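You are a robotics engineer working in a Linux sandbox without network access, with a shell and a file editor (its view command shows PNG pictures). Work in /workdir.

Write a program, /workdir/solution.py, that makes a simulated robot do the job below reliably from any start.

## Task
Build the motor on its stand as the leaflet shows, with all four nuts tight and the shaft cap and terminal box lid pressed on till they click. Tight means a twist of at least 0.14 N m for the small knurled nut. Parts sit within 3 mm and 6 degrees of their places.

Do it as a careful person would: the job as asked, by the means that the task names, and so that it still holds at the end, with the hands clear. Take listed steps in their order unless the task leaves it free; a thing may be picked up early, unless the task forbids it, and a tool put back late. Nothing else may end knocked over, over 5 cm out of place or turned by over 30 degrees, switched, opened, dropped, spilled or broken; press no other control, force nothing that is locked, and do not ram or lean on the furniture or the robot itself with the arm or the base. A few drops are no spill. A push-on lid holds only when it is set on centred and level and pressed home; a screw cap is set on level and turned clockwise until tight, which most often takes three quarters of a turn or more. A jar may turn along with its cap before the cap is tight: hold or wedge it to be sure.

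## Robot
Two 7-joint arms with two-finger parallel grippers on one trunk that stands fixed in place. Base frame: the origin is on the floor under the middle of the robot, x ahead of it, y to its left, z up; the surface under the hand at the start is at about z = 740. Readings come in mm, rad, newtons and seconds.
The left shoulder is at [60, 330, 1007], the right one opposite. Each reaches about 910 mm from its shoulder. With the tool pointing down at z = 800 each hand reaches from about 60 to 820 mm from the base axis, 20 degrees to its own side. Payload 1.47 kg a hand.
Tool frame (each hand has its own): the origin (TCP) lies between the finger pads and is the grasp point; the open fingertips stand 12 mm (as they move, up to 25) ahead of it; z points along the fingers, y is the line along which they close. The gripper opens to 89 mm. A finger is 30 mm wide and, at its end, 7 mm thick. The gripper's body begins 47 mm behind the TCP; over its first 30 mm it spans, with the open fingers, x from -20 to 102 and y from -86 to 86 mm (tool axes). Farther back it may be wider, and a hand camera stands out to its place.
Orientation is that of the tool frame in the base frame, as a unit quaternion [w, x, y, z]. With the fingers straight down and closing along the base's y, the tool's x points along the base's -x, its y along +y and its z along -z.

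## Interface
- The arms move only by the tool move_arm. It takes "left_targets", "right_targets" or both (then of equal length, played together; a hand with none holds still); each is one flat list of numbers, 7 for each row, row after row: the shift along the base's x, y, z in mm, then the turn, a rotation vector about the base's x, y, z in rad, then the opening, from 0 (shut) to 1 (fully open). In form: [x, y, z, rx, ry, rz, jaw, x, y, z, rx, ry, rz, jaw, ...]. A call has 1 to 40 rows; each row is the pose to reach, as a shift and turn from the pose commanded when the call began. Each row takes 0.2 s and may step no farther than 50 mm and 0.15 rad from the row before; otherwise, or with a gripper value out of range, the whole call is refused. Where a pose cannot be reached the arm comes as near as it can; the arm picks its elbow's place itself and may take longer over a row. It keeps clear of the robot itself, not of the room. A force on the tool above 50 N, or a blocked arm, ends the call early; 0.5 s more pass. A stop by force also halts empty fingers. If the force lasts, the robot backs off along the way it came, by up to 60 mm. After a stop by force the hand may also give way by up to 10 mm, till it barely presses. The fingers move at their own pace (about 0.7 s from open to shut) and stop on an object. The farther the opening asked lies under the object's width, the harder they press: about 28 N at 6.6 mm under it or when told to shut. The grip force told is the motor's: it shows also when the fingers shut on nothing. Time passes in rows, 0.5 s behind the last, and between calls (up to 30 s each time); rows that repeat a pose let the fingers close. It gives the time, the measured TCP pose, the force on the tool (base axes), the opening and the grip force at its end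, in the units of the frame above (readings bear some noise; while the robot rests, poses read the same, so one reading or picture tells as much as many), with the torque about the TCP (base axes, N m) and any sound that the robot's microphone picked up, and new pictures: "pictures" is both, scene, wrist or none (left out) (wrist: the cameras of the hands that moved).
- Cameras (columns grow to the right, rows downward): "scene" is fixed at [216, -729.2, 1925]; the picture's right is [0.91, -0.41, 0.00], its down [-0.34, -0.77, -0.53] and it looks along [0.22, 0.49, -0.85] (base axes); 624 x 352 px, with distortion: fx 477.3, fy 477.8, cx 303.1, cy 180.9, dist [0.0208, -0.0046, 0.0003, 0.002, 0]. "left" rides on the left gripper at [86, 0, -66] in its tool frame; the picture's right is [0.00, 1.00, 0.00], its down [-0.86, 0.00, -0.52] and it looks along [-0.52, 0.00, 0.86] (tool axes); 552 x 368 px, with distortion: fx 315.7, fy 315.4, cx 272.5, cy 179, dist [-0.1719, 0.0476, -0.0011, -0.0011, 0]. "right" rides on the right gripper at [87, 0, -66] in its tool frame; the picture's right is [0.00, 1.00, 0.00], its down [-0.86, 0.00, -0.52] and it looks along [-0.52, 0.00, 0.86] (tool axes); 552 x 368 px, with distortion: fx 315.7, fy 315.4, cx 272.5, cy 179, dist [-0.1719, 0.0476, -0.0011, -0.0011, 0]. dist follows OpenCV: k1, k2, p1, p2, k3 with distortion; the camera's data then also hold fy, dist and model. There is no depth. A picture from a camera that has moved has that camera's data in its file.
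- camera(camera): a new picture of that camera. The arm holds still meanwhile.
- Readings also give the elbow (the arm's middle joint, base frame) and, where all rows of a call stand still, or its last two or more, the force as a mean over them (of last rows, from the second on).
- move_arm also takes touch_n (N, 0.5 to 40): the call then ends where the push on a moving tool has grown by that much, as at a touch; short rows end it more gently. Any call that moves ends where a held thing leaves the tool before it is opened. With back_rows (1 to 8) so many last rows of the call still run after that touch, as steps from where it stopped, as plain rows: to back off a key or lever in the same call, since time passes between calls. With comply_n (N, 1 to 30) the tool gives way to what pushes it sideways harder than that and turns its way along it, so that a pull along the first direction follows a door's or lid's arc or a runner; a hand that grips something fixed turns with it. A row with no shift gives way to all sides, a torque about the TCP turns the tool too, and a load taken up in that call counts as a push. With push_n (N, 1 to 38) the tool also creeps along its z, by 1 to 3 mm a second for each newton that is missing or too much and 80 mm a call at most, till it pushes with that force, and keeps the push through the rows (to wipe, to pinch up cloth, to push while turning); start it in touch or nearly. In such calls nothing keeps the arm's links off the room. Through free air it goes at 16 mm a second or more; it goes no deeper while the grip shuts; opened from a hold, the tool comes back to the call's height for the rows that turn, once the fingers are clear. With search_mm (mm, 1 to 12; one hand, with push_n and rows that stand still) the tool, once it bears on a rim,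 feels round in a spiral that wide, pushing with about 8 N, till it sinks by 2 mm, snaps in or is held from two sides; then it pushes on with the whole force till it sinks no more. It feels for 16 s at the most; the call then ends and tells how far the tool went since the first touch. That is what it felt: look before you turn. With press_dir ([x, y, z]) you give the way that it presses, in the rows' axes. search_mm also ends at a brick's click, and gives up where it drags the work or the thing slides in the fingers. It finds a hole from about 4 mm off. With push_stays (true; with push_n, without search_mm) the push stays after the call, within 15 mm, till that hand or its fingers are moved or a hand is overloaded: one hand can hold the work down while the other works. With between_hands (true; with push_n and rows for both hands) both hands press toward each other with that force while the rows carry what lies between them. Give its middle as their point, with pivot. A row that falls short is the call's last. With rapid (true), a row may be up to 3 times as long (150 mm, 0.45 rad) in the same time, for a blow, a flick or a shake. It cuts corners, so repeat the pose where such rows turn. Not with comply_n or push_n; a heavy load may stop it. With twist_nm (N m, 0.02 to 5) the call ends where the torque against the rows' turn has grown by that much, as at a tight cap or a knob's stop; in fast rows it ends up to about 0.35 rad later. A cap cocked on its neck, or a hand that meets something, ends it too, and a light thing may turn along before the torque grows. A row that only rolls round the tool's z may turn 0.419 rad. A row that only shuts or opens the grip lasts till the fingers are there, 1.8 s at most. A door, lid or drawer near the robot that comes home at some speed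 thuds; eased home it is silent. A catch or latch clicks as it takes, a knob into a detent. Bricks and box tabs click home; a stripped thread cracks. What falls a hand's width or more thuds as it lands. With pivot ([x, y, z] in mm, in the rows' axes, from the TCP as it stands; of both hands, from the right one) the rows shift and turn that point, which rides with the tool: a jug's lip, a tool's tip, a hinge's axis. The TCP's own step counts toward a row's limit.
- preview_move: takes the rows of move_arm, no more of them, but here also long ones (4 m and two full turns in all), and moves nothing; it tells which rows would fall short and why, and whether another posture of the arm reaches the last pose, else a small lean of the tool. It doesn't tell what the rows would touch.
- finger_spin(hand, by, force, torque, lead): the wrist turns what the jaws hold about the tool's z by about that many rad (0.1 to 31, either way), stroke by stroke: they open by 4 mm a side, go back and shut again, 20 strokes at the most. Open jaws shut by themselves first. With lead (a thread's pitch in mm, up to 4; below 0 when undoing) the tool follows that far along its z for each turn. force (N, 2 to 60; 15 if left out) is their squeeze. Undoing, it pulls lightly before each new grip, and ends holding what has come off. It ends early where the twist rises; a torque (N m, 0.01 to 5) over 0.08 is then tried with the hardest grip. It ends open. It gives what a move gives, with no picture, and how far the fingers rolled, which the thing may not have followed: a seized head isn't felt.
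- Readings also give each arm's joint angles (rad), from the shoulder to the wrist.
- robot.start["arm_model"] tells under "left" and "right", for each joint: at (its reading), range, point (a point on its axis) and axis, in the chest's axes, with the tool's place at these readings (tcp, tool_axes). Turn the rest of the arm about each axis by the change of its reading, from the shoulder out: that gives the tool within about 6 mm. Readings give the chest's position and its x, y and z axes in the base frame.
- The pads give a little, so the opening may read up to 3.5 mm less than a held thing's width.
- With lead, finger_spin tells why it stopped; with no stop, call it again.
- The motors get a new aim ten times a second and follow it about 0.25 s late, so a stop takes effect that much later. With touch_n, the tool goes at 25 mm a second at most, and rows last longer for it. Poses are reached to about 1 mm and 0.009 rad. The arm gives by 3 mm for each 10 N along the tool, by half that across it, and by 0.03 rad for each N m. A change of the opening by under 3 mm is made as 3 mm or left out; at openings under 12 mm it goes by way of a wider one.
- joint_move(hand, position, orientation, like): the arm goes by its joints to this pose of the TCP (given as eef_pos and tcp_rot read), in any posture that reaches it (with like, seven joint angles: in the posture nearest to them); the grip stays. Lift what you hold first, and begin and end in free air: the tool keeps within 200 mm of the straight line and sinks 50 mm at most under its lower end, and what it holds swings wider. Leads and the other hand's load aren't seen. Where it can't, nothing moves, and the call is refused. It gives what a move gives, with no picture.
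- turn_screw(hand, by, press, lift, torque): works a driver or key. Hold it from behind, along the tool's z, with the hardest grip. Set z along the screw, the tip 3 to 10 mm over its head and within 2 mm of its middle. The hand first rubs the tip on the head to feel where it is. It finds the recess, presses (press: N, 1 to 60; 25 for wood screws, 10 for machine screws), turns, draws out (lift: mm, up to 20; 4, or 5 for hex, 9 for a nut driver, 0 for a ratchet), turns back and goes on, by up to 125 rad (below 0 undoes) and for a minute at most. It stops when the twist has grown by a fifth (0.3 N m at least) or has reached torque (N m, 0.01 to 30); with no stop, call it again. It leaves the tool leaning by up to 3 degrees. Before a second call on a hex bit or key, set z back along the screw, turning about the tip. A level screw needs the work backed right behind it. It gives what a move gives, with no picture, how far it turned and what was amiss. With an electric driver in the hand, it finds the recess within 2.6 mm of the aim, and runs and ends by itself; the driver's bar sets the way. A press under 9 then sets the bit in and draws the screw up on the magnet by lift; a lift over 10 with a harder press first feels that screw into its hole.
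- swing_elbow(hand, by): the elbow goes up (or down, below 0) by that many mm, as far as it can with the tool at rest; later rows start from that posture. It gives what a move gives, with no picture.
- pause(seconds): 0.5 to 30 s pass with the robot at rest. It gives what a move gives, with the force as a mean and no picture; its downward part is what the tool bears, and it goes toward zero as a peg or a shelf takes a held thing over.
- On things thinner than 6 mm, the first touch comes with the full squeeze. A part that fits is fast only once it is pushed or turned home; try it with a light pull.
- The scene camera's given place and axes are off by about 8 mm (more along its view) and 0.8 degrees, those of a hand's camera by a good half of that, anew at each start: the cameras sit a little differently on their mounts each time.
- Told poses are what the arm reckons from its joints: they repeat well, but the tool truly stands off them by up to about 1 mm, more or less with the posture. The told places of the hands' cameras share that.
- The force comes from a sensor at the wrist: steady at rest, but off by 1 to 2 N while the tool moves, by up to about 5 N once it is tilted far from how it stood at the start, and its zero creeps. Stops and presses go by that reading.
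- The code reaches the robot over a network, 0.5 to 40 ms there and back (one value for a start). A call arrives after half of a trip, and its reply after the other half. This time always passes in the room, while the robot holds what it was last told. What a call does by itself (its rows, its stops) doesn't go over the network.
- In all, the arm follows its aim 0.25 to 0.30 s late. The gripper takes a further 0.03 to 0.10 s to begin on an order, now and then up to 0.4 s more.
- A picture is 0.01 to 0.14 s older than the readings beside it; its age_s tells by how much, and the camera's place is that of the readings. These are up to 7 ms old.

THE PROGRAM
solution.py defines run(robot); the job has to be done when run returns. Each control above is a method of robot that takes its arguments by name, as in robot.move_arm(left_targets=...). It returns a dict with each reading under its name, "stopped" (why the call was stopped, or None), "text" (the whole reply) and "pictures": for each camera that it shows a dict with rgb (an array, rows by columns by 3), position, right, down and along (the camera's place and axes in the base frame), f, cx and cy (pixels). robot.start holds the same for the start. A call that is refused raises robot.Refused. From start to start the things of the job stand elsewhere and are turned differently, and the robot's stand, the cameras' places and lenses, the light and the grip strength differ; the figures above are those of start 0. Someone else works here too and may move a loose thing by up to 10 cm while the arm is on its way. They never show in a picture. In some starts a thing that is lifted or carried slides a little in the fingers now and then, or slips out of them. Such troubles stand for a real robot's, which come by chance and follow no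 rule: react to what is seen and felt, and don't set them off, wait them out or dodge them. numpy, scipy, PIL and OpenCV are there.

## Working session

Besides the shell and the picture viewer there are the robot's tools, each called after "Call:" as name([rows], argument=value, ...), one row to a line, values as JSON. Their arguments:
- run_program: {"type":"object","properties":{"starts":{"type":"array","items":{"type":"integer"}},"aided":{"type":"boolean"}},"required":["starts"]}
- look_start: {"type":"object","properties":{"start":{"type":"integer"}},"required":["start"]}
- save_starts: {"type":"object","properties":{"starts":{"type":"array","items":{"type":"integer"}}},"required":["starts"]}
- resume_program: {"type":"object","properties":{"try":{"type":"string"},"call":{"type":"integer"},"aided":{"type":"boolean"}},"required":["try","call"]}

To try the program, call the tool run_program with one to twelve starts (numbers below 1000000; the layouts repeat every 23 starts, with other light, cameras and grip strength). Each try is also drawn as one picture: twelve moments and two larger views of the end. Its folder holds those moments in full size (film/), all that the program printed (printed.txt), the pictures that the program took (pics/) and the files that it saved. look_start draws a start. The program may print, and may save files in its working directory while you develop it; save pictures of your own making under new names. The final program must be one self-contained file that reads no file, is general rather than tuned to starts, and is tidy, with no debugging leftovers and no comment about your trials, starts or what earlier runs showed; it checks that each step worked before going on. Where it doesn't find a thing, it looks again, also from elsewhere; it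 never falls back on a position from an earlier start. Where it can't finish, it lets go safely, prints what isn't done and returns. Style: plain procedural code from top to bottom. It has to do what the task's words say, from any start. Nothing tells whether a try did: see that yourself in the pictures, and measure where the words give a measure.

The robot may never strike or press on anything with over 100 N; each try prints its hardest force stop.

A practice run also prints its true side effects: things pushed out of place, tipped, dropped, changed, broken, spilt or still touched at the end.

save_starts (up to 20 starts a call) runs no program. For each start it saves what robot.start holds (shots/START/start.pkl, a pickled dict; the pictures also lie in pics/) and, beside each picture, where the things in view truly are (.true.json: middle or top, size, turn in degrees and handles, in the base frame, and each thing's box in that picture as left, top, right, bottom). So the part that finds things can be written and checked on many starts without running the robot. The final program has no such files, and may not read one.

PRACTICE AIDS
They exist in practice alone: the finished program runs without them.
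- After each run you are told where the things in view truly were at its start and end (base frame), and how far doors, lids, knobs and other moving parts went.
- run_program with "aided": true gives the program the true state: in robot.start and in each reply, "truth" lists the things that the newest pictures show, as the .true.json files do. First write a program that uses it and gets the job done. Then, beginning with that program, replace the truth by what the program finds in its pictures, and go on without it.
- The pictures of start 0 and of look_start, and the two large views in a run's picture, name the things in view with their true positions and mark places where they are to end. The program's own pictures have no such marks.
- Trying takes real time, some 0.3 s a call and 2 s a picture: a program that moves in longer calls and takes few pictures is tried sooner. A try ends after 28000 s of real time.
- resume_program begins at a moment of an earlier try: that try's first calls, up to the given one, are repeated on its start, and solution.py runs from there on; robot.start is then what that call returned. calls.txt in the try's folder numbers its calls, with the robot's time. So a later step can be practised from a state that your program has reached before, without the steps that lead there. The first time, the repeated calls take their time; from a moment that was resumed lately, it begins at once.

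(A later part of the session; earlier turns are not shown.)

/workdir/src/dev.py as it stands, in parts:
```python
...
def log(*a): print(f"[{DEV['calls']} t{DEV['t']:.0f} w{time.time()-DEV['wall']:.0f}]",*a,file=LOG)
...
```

Call:
run_program(starts=[35,36,37,38,39,40,41,42,43,44,45,49], aided=true)

```text
start 35: the program ran to its end; ended at 389 s after 176 calls; force stops 0; side effects: none; picture: runs/016_start35/film.png
truly, at the start (base frame, mm): motor flange stand middle [700.0, 110.0, 798.0], turned 0.0 degrees; preload washer middle [481.0, 202.0, 759.0], turned -66.0 degrees; ball bearing middle [719.0, 328.0, 744.0], turned -2.0 degrees; fan motor stator middle [633.0, 251.0, 762.0], turned 104.0 degrees; cage rotor middle [791.0, 413.0, 822.0], turned -69.0 degrees; brass spacer middle [489.0, 134.0, 744.0], turned 113.0 degrees; ball bearing middle [528.0, 427.0, 744.0], turned 66.0 degrees; rear end shield middle [576.0, -209.0, 757.0], turned -86.0 degrees; shaft seal middle [644.0, -100.0, 744.0], turned 44.0 degrees; cooling fan middle [768.0, -74.0, 752.0], turned -177.0 degrees; run capacitor middle [741.0, 243.0, 771.0], turned 100.0 degrees; small knurled nut middle [561.0, -40.0, 750.0], turned 108.0 degrees; small knurled nut middle [571.0, 15.0, 750.0], turned 16.0 degrees; small knurled nut middle [496.0, 7.0, 750.0], turned 87.0 degrees; small knurled nut middle [724.0, 5.0, 750.0], turned 6.0 degrees; shaft cap middle [641.0, -48.0, 747.0], turned -34.0 degrees
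truly, at the end (base frame, mm): motor flange stand middle [700.0, 110.0, 798.0], turned 0.0 degrees; preload washer middle [485.0, 198.0, 759.0], turned -73.0 degrees; ball bearing middle [719.0, 328.0, 744.0], turned -2.0 degrees; fan motor stator middle [633.0, 251.0, 762.0], turned 104.0 degrees; cage rotor middle [791.0, 413.0, 822.0], turned -69.0 degrees; brass spacer middle [489.0, 134.0, 744.0], turned 113.0 degrees; ball bearing middle [528.0, 427.0, 744.0], turned 66.0 degrees; rear end shield middle [576.0, -209.0, 757.0], turned -86.0 degrees; shaft seal middle [644.0, -100.0, 744.0], turned 44.0 degrees; cooling fan middle [768.0, -74.0, 752.0], turned -177.0 degrees; run capacitor middle [741.0, 243.0, 771.0], turned 100.0 degrees; small knurled nut middle [561.0, -40.0, 750.0], turned 108.0 degrees; small knurled nut middle [571.0, 15.0, 750.0], turned 16.0 degrees; small knurled nut middle [496.0, 7.0, 750.0], turned 87.0 degrees; small knurled nut middle [724.0, 5.0, 750.0], turned 6.0 degrees; shaft cap middle [641.0, -48.0, 747.0], turned -34.0 degrees
Not done: washer, bearing, stator, rotor, spacer, bearing, shield, nut, nut, nut, nut, seal, fan, cap, lid, capacitor (the washer wasn't found).

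start 36: the program ran to its end; ended at 868 s after 402 calls; force stops 0; side effects: none; picture: runs/016_start36/film.png
truly, at the start (base frame, mm): motor flange stand middle [555.0, -3.0, 798.0], turned -97.0 degrees; preload washer middle [471.0, 194.0, 759.0], turned -69.0 degrees; ball bearing middle [548.0, 145.0, 744.0], turned -58.0 degrees; fan motor stator middle [446.0, 432.0, 762.0], turned 22.0 degrees; cage rotor middle [632.0, 210.0, 822.0], turned -81.0 degrees; brass spacer middle [418.0, -93.0, 744.0], turned -4.0 degrees; ball bearing middle [333.0, 183.0, 744.0], turned -148.0 degrees; rear end shield middle [479.0, -179.0, 757.0], turned 5.0 degrees; shaft seal middle [342.0, -245.0, 744.0], turned 158.0 degrees; cooling fan middle [613.0, -329.0, 752.0], turned -46.0 degrees; run capacitor middle [381.0, 71.0, 771.0], turned 137.0 degrees; small knurled nut middle [704.0, -121.0, 750.0], turned -38.0 degrees; small knurled nut middle [521.0, -456.0, 750.0], turned 2.0 degrees; small knurled nut middle [459.0, -380.0, 750.0], turned 107.0 degrees; small knurled nut middle [500.0, -255.0, 750.0], turned 101.0 degrees; shaft cap middle [698.0, -244.0, 747.0], turned -62.0 degrees
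truly, at the end (base frame, mm): motor flange stand middle [555.0, -3.0, 798.0], turned -97.0 degrees; fan motor stator middle [555.0, -1.0, 814.0], turned -7.0 degrees; cage rotor middle [556.0, -1.0, 830.0], turned -103.0 degrees; rear end shield middle [556.0, -1.0, 841.0], turned -7.0 degrees; shaft seal middle [342.0, -245.0, 744.0], turned 158.0 degrees; cooling fan middle [613.0, -329.0, 752.0], turned -46.0 degrees; run capacitor middle [381.0, 71.0, 771.0], turned 137.0 degrees; small knurled nut middle [583.0, -36.0, 858.0], turned -37.0 degrees; small knurled nut middle [591.0, 27.0, 864.0], turned -117.0 degrees; small knurled nut middle [519.0, -29.0, 858.0], turned -84.0 degrees; small knurled nut middle [527.0, 35.0, 858.0], turned -111.0 degrees; shaft cap middle [698.0, -244.0, 747.0], turned -62.0 degrees; terminal box lid middle [695.0, -35.0, 748.0], turned -114.0 degrees; short stepped mandrel middle [510.0, 570.0, 793.0], turned -90.0 degrees; washer rest middle [471.0, 194.0, 749.0], turned -69.0 degrees; rotor holder middle [632.0, 210.0, 765.0], turned -81.0 degrees
Not done: nut, seal, fan, cap, lid, capacitor (the left hand didn't get to where it was sent).

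start 37: the program ran to its end; ended at 599 s after 327 calls; force stops 0; side effects: none; picture: runs/016_start37/film.png
truly, at the start (base frame, mm): motor flange stand middle [516.0, -54.0, 798.0], turned -101.0 degrees; preload washer middle [345.0, 71.0, 759.0], turned -79.0 degrees; ball bearing middle [349.0, 185.0, 744.0], turned 88.0 degrees; fan motor stator middle [357.0, 355.0, 762.0], turned 177.0 degrees; cage rotor middle [520.0, 215.0, 822.0], turned -118.0 degrees; brass spacer middle [434.0, 343.0, 744.0], turned -109.0 degrees; ball bearing middle [384.0, -64.0, 744.0], turned 35.0 degrees; rear end shield middle [471.0, -257.0, 757.0], turned -154.0 degrees; shaft seal middle [524.0, -367.0, 744.0], turned 47.0 degrees; cooling fan middle [382.0, -412.0, 752.0], turned 45.0 degrees; run capacitor middle [650.0, -140.0, 771.0], turned 153.0 degrees; small knurled nut middle [314.0, -40.0, 750.0], turned -26.0 degrees; small knurled nut middle [604.0, -211.0, 750.0], turned 79.0 degrees; small knurled nut middle [298.0, -202.0, 750.0], turned -13.0 degrees; small knurled nut middle [545.0, -456.0, 750.0], turned -25.0 degrees; shaft cap middle [281.0, -123.0, 747.0], turned 109.0 degrees
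truly, at the end (base frame, mm): motor flange stand middle [516.0, -54.0, 798.0], turned -101.0 degrees; ball bearing middle [349.0, 185.0, 744.0], turned 88.0 degrees; fan motor stator middle [516.0, -53.0, 814.0], turned 169.0 degrees; cage rotor middle [715.0, 143.0, 762.0], turned -178.0 degrees; brass spacer middle [434.0, 343.0, 744.0], turned -109.0 degrees; ball bearing middle [516.0, -52.0, 794.0], turned 4.0 degrees; rear end shield middle [471.0, -257.0, 757.0], turned -154.0 degrees; shaft seal middle [524.0, -367.0, 744.0], turned 47.0 degrees; cooling fan middle [382.0, -412.0, 752.0], turned 45.0 degrees; run capacitor middle [650.0, -140.0, 771.0], turned 153.0 degrees; small knurled nut middle [314.0, -40.0, 750.0], turned -26.0 degrees; small knurled nut middle [604.0, -211.0, 750.0], turned 79.0 degrees; small knurled nut middle [298.0, -202.0, 750.0], turned -13.0 degrees; small knurled nut middle [545.0, -456.0, 750.0], turned -25.0 degrees; shaft cap middle [281.0, -123.0, 747.0], turned 109.0 degrees; terminal box lid middle [369.0, -183.0, 748.0], turned -162.0 degrees
Not done: rotor, spacer, bearing, shield, nut, nut, nut, nut, seal, fan, cap, lid, capacitor (the rotor wasn't found).

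start 38: the program ran to its end; ended at 74 s after 35 calls; force stops 0; side effects: none; picture: runs/016_start38/film.png
truly, at the start (base frame, mm): motor flange stand middle [587.0, 52.0, 798.0], turned -100.0 degrees; preload washer middle [447.0, 189.0, 759.0], turned -116.0 degrees; ball bearing middle [724.0, 209.0, 744.0], turned 157.0 degrees; fan motor stator middle [563.0, 266.0, 762.0], turned 11.0 degrees; cage rotor middle [731.0, 329.0, 822.0], turned -106.0 degrees; brass spacer middle [464.0, 292.0, 744.0], turned -129.0 degrees; ball bearing middle [447.0, 56.0, 744.0], turned -4.0 degrees; rear end shield middle [655.0, -157.0, 757.0], turned -95.0 degrees; shaft seal middle [469.0, -68.0, 744.0], turned 164.0 degrees; cooling fan middle [627.0, -277.0, 752.0], turned -17.0 degrees; run capacitor middle [575.0, 392.0, 771.0], turned 156.0 degrees; small knurled nut middle [508.0, -161.0, 750.0], turned -14.0 degrees; small knurled nut middle [773.0, -87.0, 750.0], turned 52.0 degrees; small knurled nut middle [535.0, -323.0, 750.0], turned 169.0 degrees; small knurled nut middle [463.0, -174.0, 750.0], turned 98.0 degrees; shaft cap middle [755.0, -181.0, 747.0], turned -17.0 degrees
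truly, at the end (base frame, mm): motor flange stand middle [587.0, 52.0, 798.0], turned -100.0 degrees; preload washer middle [447.0, 189.0, 759.0], turned -116.0 degrees; ball bearing middle [724.0, 209.0, 744.0], turned 157.0 degrees; fan motor stator middle [563.0, 266.0, 762.0], turned 11.0 degrees; cage rotor middle [731.0, 329.0, 822.0], turned -106.0 degrees; brass spacer middle [464.0, 292.0, 744.0], turned -129.0 degrees; ball bearing middle [447.0, 56.0, 744.0], turned -4.0 degrees; rear end shield middle [655.0, -157.0, 757.0], turned -95.0 degrees; shaft seal middle [469.0, -68.0, 744.0], turned 164.0 degrees; cooling fan middle [627.0, -277.0, 752.0], turned -17.0 degrees; run capacitor middle [575.0, 392.0, 771.0], turned 156.0 degrees; small knurled nut middle [508.0, -161.0, 750.0], turned -14.0 degrees; small knurled nut middle [773.0, -87.0, 750.0], turned 52.0 degrees; small knurled nut middle [535.0, -323.0, 750.0], turned 169.0 degrees; small knurled nut middle [463.0, -174.0, 750.0], turned 98.0 degrees; shaft cap middle [755.0, -181.0, 747.0], turned -17.0 degrees
Not done: washer, bearing, stator, rotor, spacer, bearing, shield, nut, nut, nut, nut, seal, fan, cap, lid, capacitor (the stand wasn't found).

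start 39: the program ran to its end; ended at 462 s after 267 calls; force stops 0; side effects: none; picture: runs/016_start39/film.png
truly, at the start (base frame, mm): motor flange stand middle [607.0, 41.0, 798.0], turned 29.0 degrees; preload washer middle [516.0, 239.0, 759.0], turned -82.0 degrees; ball bearing middle [427.0, 43.0, 744.0], turned -178.0 degrees; fan motor stator middle [619.0, 223.0, 762.0], turned 102.0 degrees; cage rotor middle [786.0, 322.0, 822.0], turned -73.0 degrees; brass spacer middle [414.0, 166.0, 744.0], turned -16.0 degrees; ball bearing middle [598.0, 313.0, 744.0], turned -177.0 degrees; rear end shield middle [819.0, -257.0, 757.0], turned -90.0 degrees; shaft seal middle [399.0, -176.0, 744.0], turned 34.0 degrees; cooling fan middle [641.0, -145.0, 752.0], turned 40.0 degrees; run capacitor middle [412.0, 119.0, 771.0], turned 153.0 degrees; small knurled nut middle [478.0, -192.0, 750.0], turned -130.0 degrees; small knurled nut middle [550.0, -297.0, 750.0], turned 152.0 degrees; small knurled nut middle [492.0, -344.0, 750.0], turned 152.0 degrees; small knurled nut middle [500.0, -102.0, 750.0], turned -2.0 degrees; shaft cap middle [640.0, -299.0, 747.0], turned 9.0 degrees
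truly, at the end (base frame, mm): motor flange stand middle [607.0, 41.0, 798.0], turned 29.0 degrees; ball bearing middle [605.0, 40.0, 794.0], turned 152.0 degrees; fan motor stator middle [605.0, 41.0, 814.0], turned 120.0 degrees; cage rotor middle [478.0, 384.0, 813.0], turned -75.0 degrees; ball bearing middle [598.0, 313.0, 744.0], turned -177.0 degrees; rear end shield middle [819.0, -257.0, 757.0], turned -90.0 degrees; shaft seal middle [399.0, -176.0, 744.0], turned 34.0 degrees; cooling fan middle [641.0, -145.0, 752.0], turned 40.0 degrees; small knurled nut middle [478.0, -192.0, 750.0], turned -130.0 degrees; small knurled nut middle [550.0, -297.0, 750.0], turned 152.0 degrees; small knurled nut middle [492.0, -344.0, 750.0], turned 152.0 degrees; small knurled nut middle [500.0, -102.0, 750.0], turned -2.0 degrees; shaft cap middle [640.0, -299.0, 747.0], turned 9.0 degrees; terminal box lid middle [398.0, -109.0, 748.0], turned -118.0 degrees; washer rest middle [516.0, 239.0, 749.0], turned -82.0 degrees; red pole coil middle [575.0, -674.0, 752.0], turned 0.0 degrees
Not done: rotor, spacer, bearing, shield, nut, nut, nut, nut, seal, fan, cap, lid, capacitor (the rotor doesn't go in).

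start 40: the program ran to its end; ended at 677 s after 396 calls; force stops 0; side effects: none; picture: runs/016_start40/film.png
truly, at the start (base frame, mm): motor flange stand middle [631.0, -29.0, 798.0], turned -91.0 degrees; preload washer middle [447.0, 146.0, 759.0], turned -65.0 degrees; ball bearing middle [513.0, -105.0, 744.0], turned -1.0 degrees; fan motor stator middle [613.0, 156.0, 762.0], turned -40.0 degrees; cage rotor middle [649.0, 288.0, 822.0], turned -117.0 degrees; brass spacer middle [464.0, 233.0, 744.0], turned -163.0 degrees; ball bearing middle [812.0, 185.0, 744.0], turned 39.0 degrees; rear end shield middle [837.0, -332.0, 757.0], turned 93.0 degrees; shaft seal middle [727.0, -260.0, 744.0], turned -15.0 degrees; cooling fan middle [553.0, -301.0, 752.0], turned 20.0 degrees; run capacitor middle [612.0, -193.0, 771.0], turned 120.0 degrees; small knurled nut middle [423.0, -365.0, 750.0], turned 93.0 degrees; small knurled nut middle [516.0, 55.0, 750.0], turned -30.0 degrees; small knurled nut middle [429.0, -51.0, 750.0], turned -59.0 degrees; small knurled nut middle [731.0, -332.0, 750.0], turned 46.0 degrees; shaft cap middle [540.0, -207.0, 747.0], turned -92.0 degrees
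truly, at the end (base frame, mm): motor flange stand middle [631.0, -29.0, 798.0], turned -91.0 degrees; fan motor stator middle [631.0, -27.0, 814.0], turned -1.0 degrees; cage rotor middle [631.0, -27.0, 830.0], turned -141.0 degrees; ball bearing middle [631.0, -27.0, 850.0], turned 23.0 degrees; rear end shield middle [631.0, -26.0, 841.0], turned 89.0 degrees; shaft seal middle [727.0, -260.0, 744.0], turned -15.0 degrees; cooling fan middle [553.0, -301.0, 752.0], turned 20.0 degrees; run capacitor middle [612.0, -193.0, 771.0], turned 120.0 degrees; small knurled nut middle [423.0, -365.0, 750.0], turned 93.0 degrees; small knurled nut middle [662.0, -59.0, 858.0], turned 90.0 degrees; small knurled nut middle [731.0, -332.0, 750.0], turned 46.0 degrees; shaft cap middle [540.0, -207.0, 747.0], turned -92.0 degrees; terminal box lid middle [803.0, 65.0, 748.0], turned -127.0 degrees; rotor holder middle [648.0, 288.0, 765.0], turned -117.0 degrees
Not done: nut, nut, nut, seal, fan, cap, lid, capacitor (the nut wasn't found).

start 41: the program ran to its end; ended at 620 s after 346 calls; force stops 0; side effects: none; picture: runs/016_start41/film.png
truly, at the start (base frame, mm): motor flange stand middle [590.0, 59.0, 798.0], turned 166.0 degrees; preload washer middle [375.0, 279.0, 759.0], turned -92.0 degrees; ball bearing middle [666.0, 191.0, 744.0], turned 19.0 degrees; fan motor stator middle [401.0, 48.0, 762.0], turned 166.0 degrees; cage rotor middle [528.0, 426.0, 822.0], turned -67.0 degrees; brass spacer middle [508.0, 340.0, 744.0], turned -59.0 degrees; ball bearing middle [592.0, 255.0, 744.0], turned -170.0 degrees; rear end shield middle [507.0, -103.0, 757.0], turned 128.0 degrees; shaft seal middle [407.0, -87.0, 744.0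], turned 55.0 degrees; cooling fan middle [542.0, -234.0, 752.0], turned -71.0 degrees; run capacitor middle [500.0, 269.0, 771.0], turned 48.0 degrees; small knurled nut middle [379.0, -163.0, 750.0], turned 161.0 degrees; small knurled nut middle [613.0, -139.0, 750.0], turned -107.0 degrees; small knurled nut middle [502.0, -321.0, 750.0], turned 137.0 degrees; small knurled nut middle [445.0, -247.0, 750.0], turned -86.0 degrees; shaft cap middle [461.0, -319.0, 747.0], turned 98.0 degrees
truly, at the end (base frame, mm): motor flange stand middle [590.0, 61.0, 798.0], turned 167.0 degrees; fan motor stator middle [592.0, 60.0, 814.0], turned 167.0 degrees; cage rotor middle [592.0, 61.0, 830.0], turned -111.0 degrees; rear end shield middle [592.0, 60.0, 841.0], turned 167.0 degrees; shaft seal middle [407.0, -87.0, 744.0], turned 55.0 degrees; cooling fan middle [542.0, -234.0, 752.0], turned -71.0 degrees; run capacitor middle [500.0, 269.0, 771.0], turned 48.0 degrees; small knurled nut middle [630.0, 84.0, 864.0], turned -35.0 degrees; small knurled nut middle [553.0, 36.0, 858.0], turned -97.0 degrees; small knurled nut middle [502.0, -321.0, 750.0], turned 137.0 degrees; small knurled nut middle [659.0, 203.0, 750.0], turned -117.0 degrees; shaft cap middle [461.0, -319.0, 747.0], turned 98.0 degrees; terminal box lid middle [726.0, -163.0, 748.0], turned 103.0 degrees; rotor holder middle [528.0, 426.0, 765.0], turned -68.0 degrees; washer rest middle [375.0, 279.0, 749.0], turned -92.0 degrees; red pole coil middle [525.0, -624.0, 752.0], turned 0.0 degrees
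Not done: nut, nut, nut, seal, fan, cap, lid, capacitor (the nut has slid in the fingers).

start 42: the program ran to its end; ended at 640 s after 366 calls; force stops 0; side effects: none; picture: runs/016_start42/film.png
truly, at the start (base frame, mm): motor flange stand middle [633.0, -11.0, 798.0], turned -89.0 degrees; preload washer middle [508.0, 143.0, 759.0], turned -108.0 degrees; ball bearing middle [544.0, 357.0, 744.0], turned 16.0 degrees; fan motor stator middle [549.0, 263.0, 762.0], turned 127.0 degrees; cage rotor middle [674.0, 255.0, 822.0], turned -101.0 degrees; brass spacer middle [604.0, 363.0, 744.0], turned 94.0 degrees; ball bearing middle [427.0, 97.0, 744.0], turned 12.0 degrees; rear end shield middle [570.0, -197.0, 757.0], turned 105.0 degrees; shaft seal middle [524.0, -305.0, 744.0], turned -113.0 degrees; cooling fan middle [649.0, -336.0, 752.0], turned 31.0 degrees; run capacitor middle [766.0, -28.0, 771.0], turned 155.0 degrees; small knurled nut middle [528.0, -105.0, 750.0], turned -127.0 degrees; small knurled nut middle [482.0, -128.0, 750.0], turned -139.0 degrees; small knurled nut middle [524.0, 54.0, 750.0], turned -51.0 degrees; small knurled nut middle [487.0, 5.0, 750.0], turned 163.0 degrees; shaft cap middle [475.0, -300.0, 747.0], turned -122.0 degrees
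truly, at the end (base frame, mm): motor flange stand middle [633.0, -11.0, 798.0], turned -89.0 degrees; ball bearing middle [544.0, 357.0, 744.0], turned 16.0 degrees; fan motor stator middle [634.0, -10.0, 814.0], turned -179.0 degrees; cage rotor middle [633.0, -9.0, 830.0], turned -134.0 degrees; brass spacer middle [630.0, 437.0, 748.0], turned -173.0 degrees; rear end shield middle [570.0, -197.0, 757.0], turned 105.0 degrees; shaft seal middle [524.0, -305.0, 744.0], turned -113.0 degrees; cooling fan middle [649.0, -336.0, 752.0], turned 31.0 degrees; run capacitor middle [766.0, -28.0, 771.0], turned 155.0 degrees; small knurled nut middle [528.0, -105.0, 750.0], turned -127.0 degrees; small knurled nut middle [482.0, -128.0, 750.0], turned -139.0 degrees; small knurled nut middle [524.0, 54.0, 750.0], turned -51.0 degrees; small knurled nut middle [475.0, -11.0, 750.0], turned 148.0 degrees; shaft cap middle [475.0, -300.0, 747.0], turned -122.0 degrees; terminal box lid middle [686.0, -182.0, 748.0], turned 19.0 degrees; short stepped mandrel middle [610.0, 570.0, 793.0], turned -90.0 degrees
Not done: spacer, bearing, shield, nut, nut, nut, nut, seal, fan, cap, lid, capacitor (the spacer wasn't found).

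start 43: the program ran to its end; ended at 768 s after 341 calls; force stops 0; side effects: none; picture: runs/016_start43/film.png
truly, at the start (base frame, mm): motor flange stand middle [479.0, -8.0, 798.0], turned 37.0 degrees; preload washer middle [386.0, 184.0, 759.0], turned -85.0 degrees; ball bearing middle [443.0, 352.0, 744.0], turned 147.0 degrees; fan motor stator middle [506.0, 183.0, 762.0], turned 44.0 degrees; cage rotor middle [528.0, 315.0, 822.0], turned -84.0 degrees; brass spacer middle [720.0, 108.0, 744.0], turned -38.0 degrees; ball bearing middle [352.0, 344.0, 744.0], turned 39.0 degrees; rear end shield middle [436.0, -200.0, 757.0], turned 145.0 degrees; shaft seal middle [451.0, -432.0, 744.0], turned 6.0 degrees; cooling fan middle [480.0, -351.0, 752.0], turned 69.0 degrees; run capacitor middle [672.0, 203.0, 771.0], turned -177.0 degrees; small knurled nut middle [325.0, -243.0, 750.0], turned -20.0 degrees; small knurled nut middle [336.0, -180.0, 750.0], turned 123.0 degrees; small knurled nut middle [628.0, -298.0, 750.0], turned 44.0 degrees; small knurled nut middle [702.0, -252.0, 750.0], turned -28.0 degrees; shaft cap middle [600.0, -407.0, 747.0], turned -85.0 degrees
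truly, at the end (base frame, mm): motor flange stand middle [479.0, -8.0, 798.0], turned 37.0 degrees; fan motor stator middle [479.0, -9.0, 814.0], turned -53.0 degrees; cage rotor middle [478.0, -9.0, 830.0], turned -123.0 degrees; ball bearing middle [478.0, -9.0, 850.0], turned 2.0 degrees; shaft seal middle [451.0, -432.0, 744.0], turned 6.0 degrees; cooling fan middle [480.0, -351.0, 752.0], turned 69.0 degrees; run capacitor middle [672.0, 203.0, 771.0], turned -177.0 degrees; small knurled nut middle [325.0, -243.0, 750.0], turned -20.0 degrees; small knurled nut middle [628.0, -298.0, 750.0], turned 44.0 degrees; small knurled nut middle [702.0, -252.0, 750.0], turned -28.0 degrees; shaft cap middle [600.0, -407.0, 747.0], turned -85.0 degrees; terminal box lid middle [687.0, -133.0, 748.0], turned 24.0 degrees; rotor holder middle [528.0, 315.0, 765.0], turned -84.0 degrees; washer rest middle [386.0, 184.0, 749.0], turned -85.0 degrees
Not done: nut, nut, nut, nut, seal, fan, cap, lid, capacitor (the nut wasn't found).

start 44: the program ran to its end; ended at 493 s after 256 calls; force stops 0; side effects: none; picture: runs/016_start44/film.png
truly, at the start (base frame, mm): motor flange stand middle [504.0, 80.0, 798.0], turned -180.0 degrees; preload washer middle [361.0, 277.0, 759.0], turned -91.0 degrees; ball bearing middle [339.0, 468.0, 744.0], turned 155.0 degrees; fan motor stator middle [587.0, 239.0, 762.0], turned -82.0 degrees; cage rotor middle [501.0, 424.0, 822.0], turned -118.0 degrees; brass spacer middle [474.0, 306.0, 744.0], turned -33.0 degrees; ball bearing middle [439.0, 193.0, 744.0], turned -64.0 degrees; rear end shield middle [400.0, -93.0, 757.0], turned -89.0 degrees; shaft seal middle [508.0, -245.0, 744.0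], turned -162.0 degrees; cooling fan middle [692.0, -224.0, 752.0], turned -74.0 degrees; run capacitor middle [678.0, -2.0, 771.0], turned -142.0 degrees; small knurled nut middle [571.0, -58.0, 750.0], turned 71.0 degrees; small knurled nut middle [330.0, 56.0, 750.0], turned 119.0 degrees; small knurled nut middle [565.0, -330.0, 750.0], turned 5.0 degrees; small knurled nut middle [646.0, -128.0, 750.0], turned -156.0 degrees; shaft cap middle [422.0, -206.0, 747.0], turned 35.0 degrees
truly, at the end (base frame, mm): motor flange stand middle [504.0, 80.0, 798.0], turned -180.0 degrees; preload washer middle [361.0, 301.0, 749.0], turned -82.0 degrees; ball bearing middle [339.0, 468.0, 744.0], turned 155.0 degrees; fan motor stator middle [587.0, 239.0, 762.0], turned -82.0 degrees; cage rotor middle [501.0, 424.0, 822.0], turned -118.0 degrees; brass spacer middle [474.0, 306.0, 744.0], turned -33.0 degrees; ball bearing middle [439.0, 193.0, 744.0], turned -64.0 degrees; rear end shield middle [400.0, -93.0, 757.0], turned -89.0 degrees; shaft seal middle [508.0, -245.0, 744.0], turned -162.0 degrees; cooling fan middle [692.0, -224.0, 752.0], turned -74.0 degrees; run capacitor middle [678.0, -2.0, 771.0], turned -142.0 degrees; small knurled nut middle [571.0, -58.0, 750.0], turned 71.0 degrees; small knurled nut middle [330.0, 56.0, 750.0], turned 119.0 degrees; small knurled nut middle [565.0, -330.0, 750.0], turned 5.0 degrees; small knurled nut middle [646.0, -128.0, 750.0], turned -156.0 degrees; shaft cap middle [422.0, -206.0, 747.0], turned 35.0 degrees
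Not done: washer, bearing, stator, rotor, spacer, bearing, shield, nut, nut, nut, nut, seal, fan, cap, lid, capacitor (the washer wasn't found).

start 45: the program ran to its end; ended at 631 s after 366 calls; force stops 0; side effects: none; picture: runs/016_start45/film.png
truly, at the start (base frame, mm): motor flange stand middle [569.0, -71.0, 798.0], turned -91.0 degrees; preload washer middle [474.0, 167.0, 759.0], turned -94.0 degrees; ball bearing middle [394.0, 178.0, 744.0], turned 103.0 degrees; fan motor stator middle [371.0, -33.0, 762.0], turned 78.0 degrees; cage rotor middle [658.0, 163.0, 822.0], turned -69.0 degrees; brass spacer middle [375.0, 133.0, 744.0], turned -63.0 degrees; ball bearing middle [491.0, 264.0, 744.0], turned 172.0 degrees; rear end shield middle [420.0, -174.0, 757.0], turned 134.0 degrees; shaft seal middle [561.0, -347.0, 744.0], turned -174.0 degrees; cooling fan middle [720.0, -217.0, 752.0], turned 16.0 degrees; run capacitor middle [695.0, -22.0, 771.0], turned 144.0 degrees; small knurled nut middle [681.0, -477.0, 750.0], turned -67.0 degrees; small knurled nut middle [358.0, 54.0, 750.0], turned -125.0 degrees; small knurled nut middle [389.0, -302.0, 750.0], turned 17.0 degrees; small knurled nut middle [438.0, -428.0, 750.0], turned 36.0 degrees; shaft cap middle [500.0, -474.0, 747.0], turned 31.0 degrees
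truly, at the end (base frame, mm): motor flange stand middle [569.0, -71.0, 798.0], turned -91.0 degrees; fan motor stator middle [569.0, -68.0, 814.0], turned 179.0 degrees; cage rotor middle [569.0, -68.0, 830.0], turned -76.0 degrees; rear end shield middle [569.0, -69.0, 841.0], turned 179.0 degrees; shaft seal middle [561.0, -347.0, 744.0], turned -174.0 degrees; cooling fan middle [720.0, -217.0, 752.0], turned 16.0 degrees; run capacitor middle [695.0, -22.0, 771.0], turned 144.0 degrees; small knurled nut middle [681.0, -477.0, 750.0], turned -67.0 degrees; small knurled nut middle [601.0, -101.0, 864.0], turned 44.0 degrees; small knurled nut middle [418.0, -100.0, 750.0], turned 35.0 degrees; small knurled nut middle [438.0, -428.0, 750.0], turned 36.0 degrees; shaft cap middle [500.0, -474.0, 747.0], turned 31.0 degrees; terminal box lid middle [546.0, -228.0, 748.0], turned -122.0 degrees; short stepped mandrel middle [560.0, 520.0, 793.0], turned -90.0 degrees; washer rest middle [474.0, 167.0, 749.0], turned -94.0 degrees
Not done: nut, nut, nut, nut, seal, fan, cap, lid, capacitor (the nut has slid in the fingers).

start 49: the program ran to its end; ended at 28 s after 16 calls; force stops 0; side effects: none; picture: runs/016_start49/film.png
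truly, at the start (base frame, mm): motor flange stand middle [716.0, 106.0, 798.0], turned 5.0 degrees; preload washer middle [469.0, 285.0, 759.0], turned -84.0 degrees; ball bearing middle [501.0, 141.0, 744.0], turned -100.0 degrees; fan motor stator middle [609.0, 268.0, 762.0], turned -149.0 degrees; cage rotor middle [785.0, 438.0, 822.0], turned -77.0 degrees; brass spacer middle [528.0, 407.0, 744.0], turned 170.0 degrees; ball bearing middle [620.0, 492.0, 744.0], turned -146.0 degrees; rear end shield middle [530.0, 28.0, 757.0], turned -14.0 degrees; shaft seal middle [425.0, -36.0, 744.0], turned -24.0 degrees; cooling fan middle [700.0, -137.0, 752.0], turned 42.0 degrees; run capacitor middle [693.0, 442.0, 771.0], turned -42.0 degrees; small knurled nut middle [564.0, 133.0, 750.0], turned -46.0 degrees; small knurled nut middle [513.0, -187.0, 750.0], turned -87.0 degrees; small knurled nut middle [452.0, 133.0, 750.0], turned -129.0 degrees; small knurled nut middle [585.0, -163.0, 750.0], turned -43.0 degrees; shaft cap middle [500.0, -74.0, 747.0], turned 164.0 degrees
truly, at the end (base frame, mm): motor flange stand middle [716.0, 106.0, 798.0], turned 5.0 degrees; preload washer middle [469.0, 285.0, 759.0], turned -84.0 degrees; ball bearing middle [501.0, 141.0, 744.0], turned -100.0 degrees; fan motor stator middle [609.0, 268.0, 762.0], turned -149.0 degrees; brass spacer middle [528.0, 407.0, 744.0], turned 170.0 degrees; ball bearing middle [620.0, 492.0, 744.0], turned -146.0 degrees; rear end shield middle [530.0, 28.0, 757.0], turned -14.0 degrees; shaft seal middle [425.0, -36.0, 744.0], turned -24.0 degrees; cooling fan middle [700.0, -137.0, 752.0], turned 42.0 degrees; run capacitor middle [693.0, 442.0, 771.0], turned -42.0 degrees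; small knurled nut middle [564.0, 133.0, 750.0], turned -46.0 degrees; small knurled nut middle [452.0, 133.0, 750.0], turned -129.0 degrees; small knurled nut middle [585.0, -163.0, 750.0], turned -43.0 degrees; shaft cap middle [500.0, -74.0, 747.0], turned 164.0 degrees; terminal box lid middle [704.0, -30.0, 748.0], turned -165.0 degrees; washer rest middle [469.0, 285.0, 749.0], turned -84.0 degrees
Not done: washer, bearing, stator, rotor, spacer, bearing, shield, nut, nut, nut, nut, seal, fan, cap, lid, capacitor (the right hand didn't get to where it was sent).
```

```bash
cd /workdir; cat > tmp/sumlog.py <<'E'
import sys,re,glob
for d in sorted(glob.glob(f'/workdir/runs/{sys.argv[1]}_start*')):
    out=[];seen=set()
    for l in open(d+'/log.txt'):
        c=re.match(r'\[(\d+)',l);c=c.group(1) if c else ''
        if '=== STEP' in l: out.append('|'+l.split()[-1][:4])
        elif 'TROUBLE' in l:
            t=l.split('TROUBLE')[1].strip().replace('the ','').replace(' in fingers','').replace("hand didn't get to where it was sent","short");out.append(f'[{c} {t}]')
        elif 'is_seated' in l and 'False' in l: out.append(f'({c} unseated)')
        elif 'look_at' in l and 'STEP' not in l and out and out[-1]!='L': out.append('L')
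        elif 'plan_grasp' in l and l.strip().endswith('False'): out.append('relay')
        elif 'Traceback' in l or 'REFUSED' in l: out.append('CRASH '+l[:80])
        elif ' END ' in l: out.append(l.strip())
        if 'heard' in l and 'snap' not in l: out.append(f"<{c} {l.split('heard')[1].strip()[:20]}>")
    print(d.split('start')[-1],' '.join(out))
E
python3 tmp/sumlog.py 016
```

```text
35 |wash [49 fingers didn't get hold of washer] L [79 washer wasn't found] L [107 washer wasn't found] L [135 washer wasn't found] L [145 fingers didn't get hold of washer] L [175 washer wasn't found] [176 t389 w628] END 0
36 |wash (50 unseated) |bear |stat L [92 stator wasn't found] L [120 stator wasn't found] L [148 stator wasn't found] L [176 stator wasn't found] |roto |spac |bear |shie [251 shield has slid] |nut (304 unseated) |nut (340 unseated) |nut |nut [397 nut slipped out of fingers] L [401 left short] [402 t868 w1914] END 10
37 |wash (52 unseated) |bear |stat |roto [110 rotor doesn't go in] L [190 rotor wasn't found] L [224 rotor wasn't found] L [258 rotor wasn't found] L [292 rotor wasn't found] L [326 rotor wasn't found] [327 t599 w978] END 3
38 [35 t74 w130] END 0
39 |wash (49 unseated) |bear |stat |roto [106 rotor doesn't go in] [135 rotor doesn't go in] [164 rotor doesn't go in] [198 rotor doesn't go in] [232 rotor doesn't go in] [262 rotor doesn't go in] [267 t462 w865] END 3
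40 |wash (55 unseated) |bear |stat [84 stator slipped out of fingers] L [98 stator has slid] |roto (134 unseated) |spac |bear relay |shie relay |nut |nut [252 nut slipped out of fingers] L [283 nut wasn't found] L [311 nut wasn't found] L [339 nut wasn't found] L [367 nut wasn't found] L [395 nut wasn't found] [396 t677 w1359] END 8
41 |wash (49 unseated) |bear |stat |roto (100 unseated) |spac |bear |shie |nut |nut [201 nut slipped out of fingers] L relay [276 nut has slid] [298 nut has slid] [319 nut has slid] [341 nut has slid] [346 t620 w1321] END 8
42 |wash (50 unseated) |bear L [63 fingers met something beside bearing] [70 fingers met something beside bearing] [77 fingers met something beside bearing] [87 fingers met something beside bearing] |stat |roto [128 rotor slipped out of fingers] L |spac [155 spacer slipped out of fingers] L [229 spacer wasn't found] L [263 spacer wasn't found] L [297 spacer wasn't found] L [331 spacer wasn't found] L [365 spacer wasn't found] [366 t640 w1051] END 4
43 |wash |bear |stat |roto |spac [109 spacer has slid] |bear |shie |nut L [188 nut wasn't found] L [218 nut wasn't found] L [252 nut wasn't found] L [282 nut wasn't found] L [310 nut wasn't found] L [340 nut wasn't found] [341 t768 w1195] END 7
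44 |wash [41 fingers didn't get hold of washer] L [119 washer wasn't found] L [153 washer wasn't found] L [187 washer wasn't found] L [221 washer wasn't found] L [255 washer wasn't found] [256 t493 w832] END 0
45 |wash (52 unseated) |bear |stat relay L |roto [129 rotor doesn't go in] [156 rotor doesn't go in] (174 unseated) |spac relay <183 : thud | stopped in > [183 spacer slipped out of fingers] L |bear |shie |nut relay [269 nut slipped out of fingers] L [319 nut has slid] [332 nut has slid] [345 nut has slid] [361 nut has slid] [366 t631 w1123] END 7
49 [16 t28 w39] END 0
```

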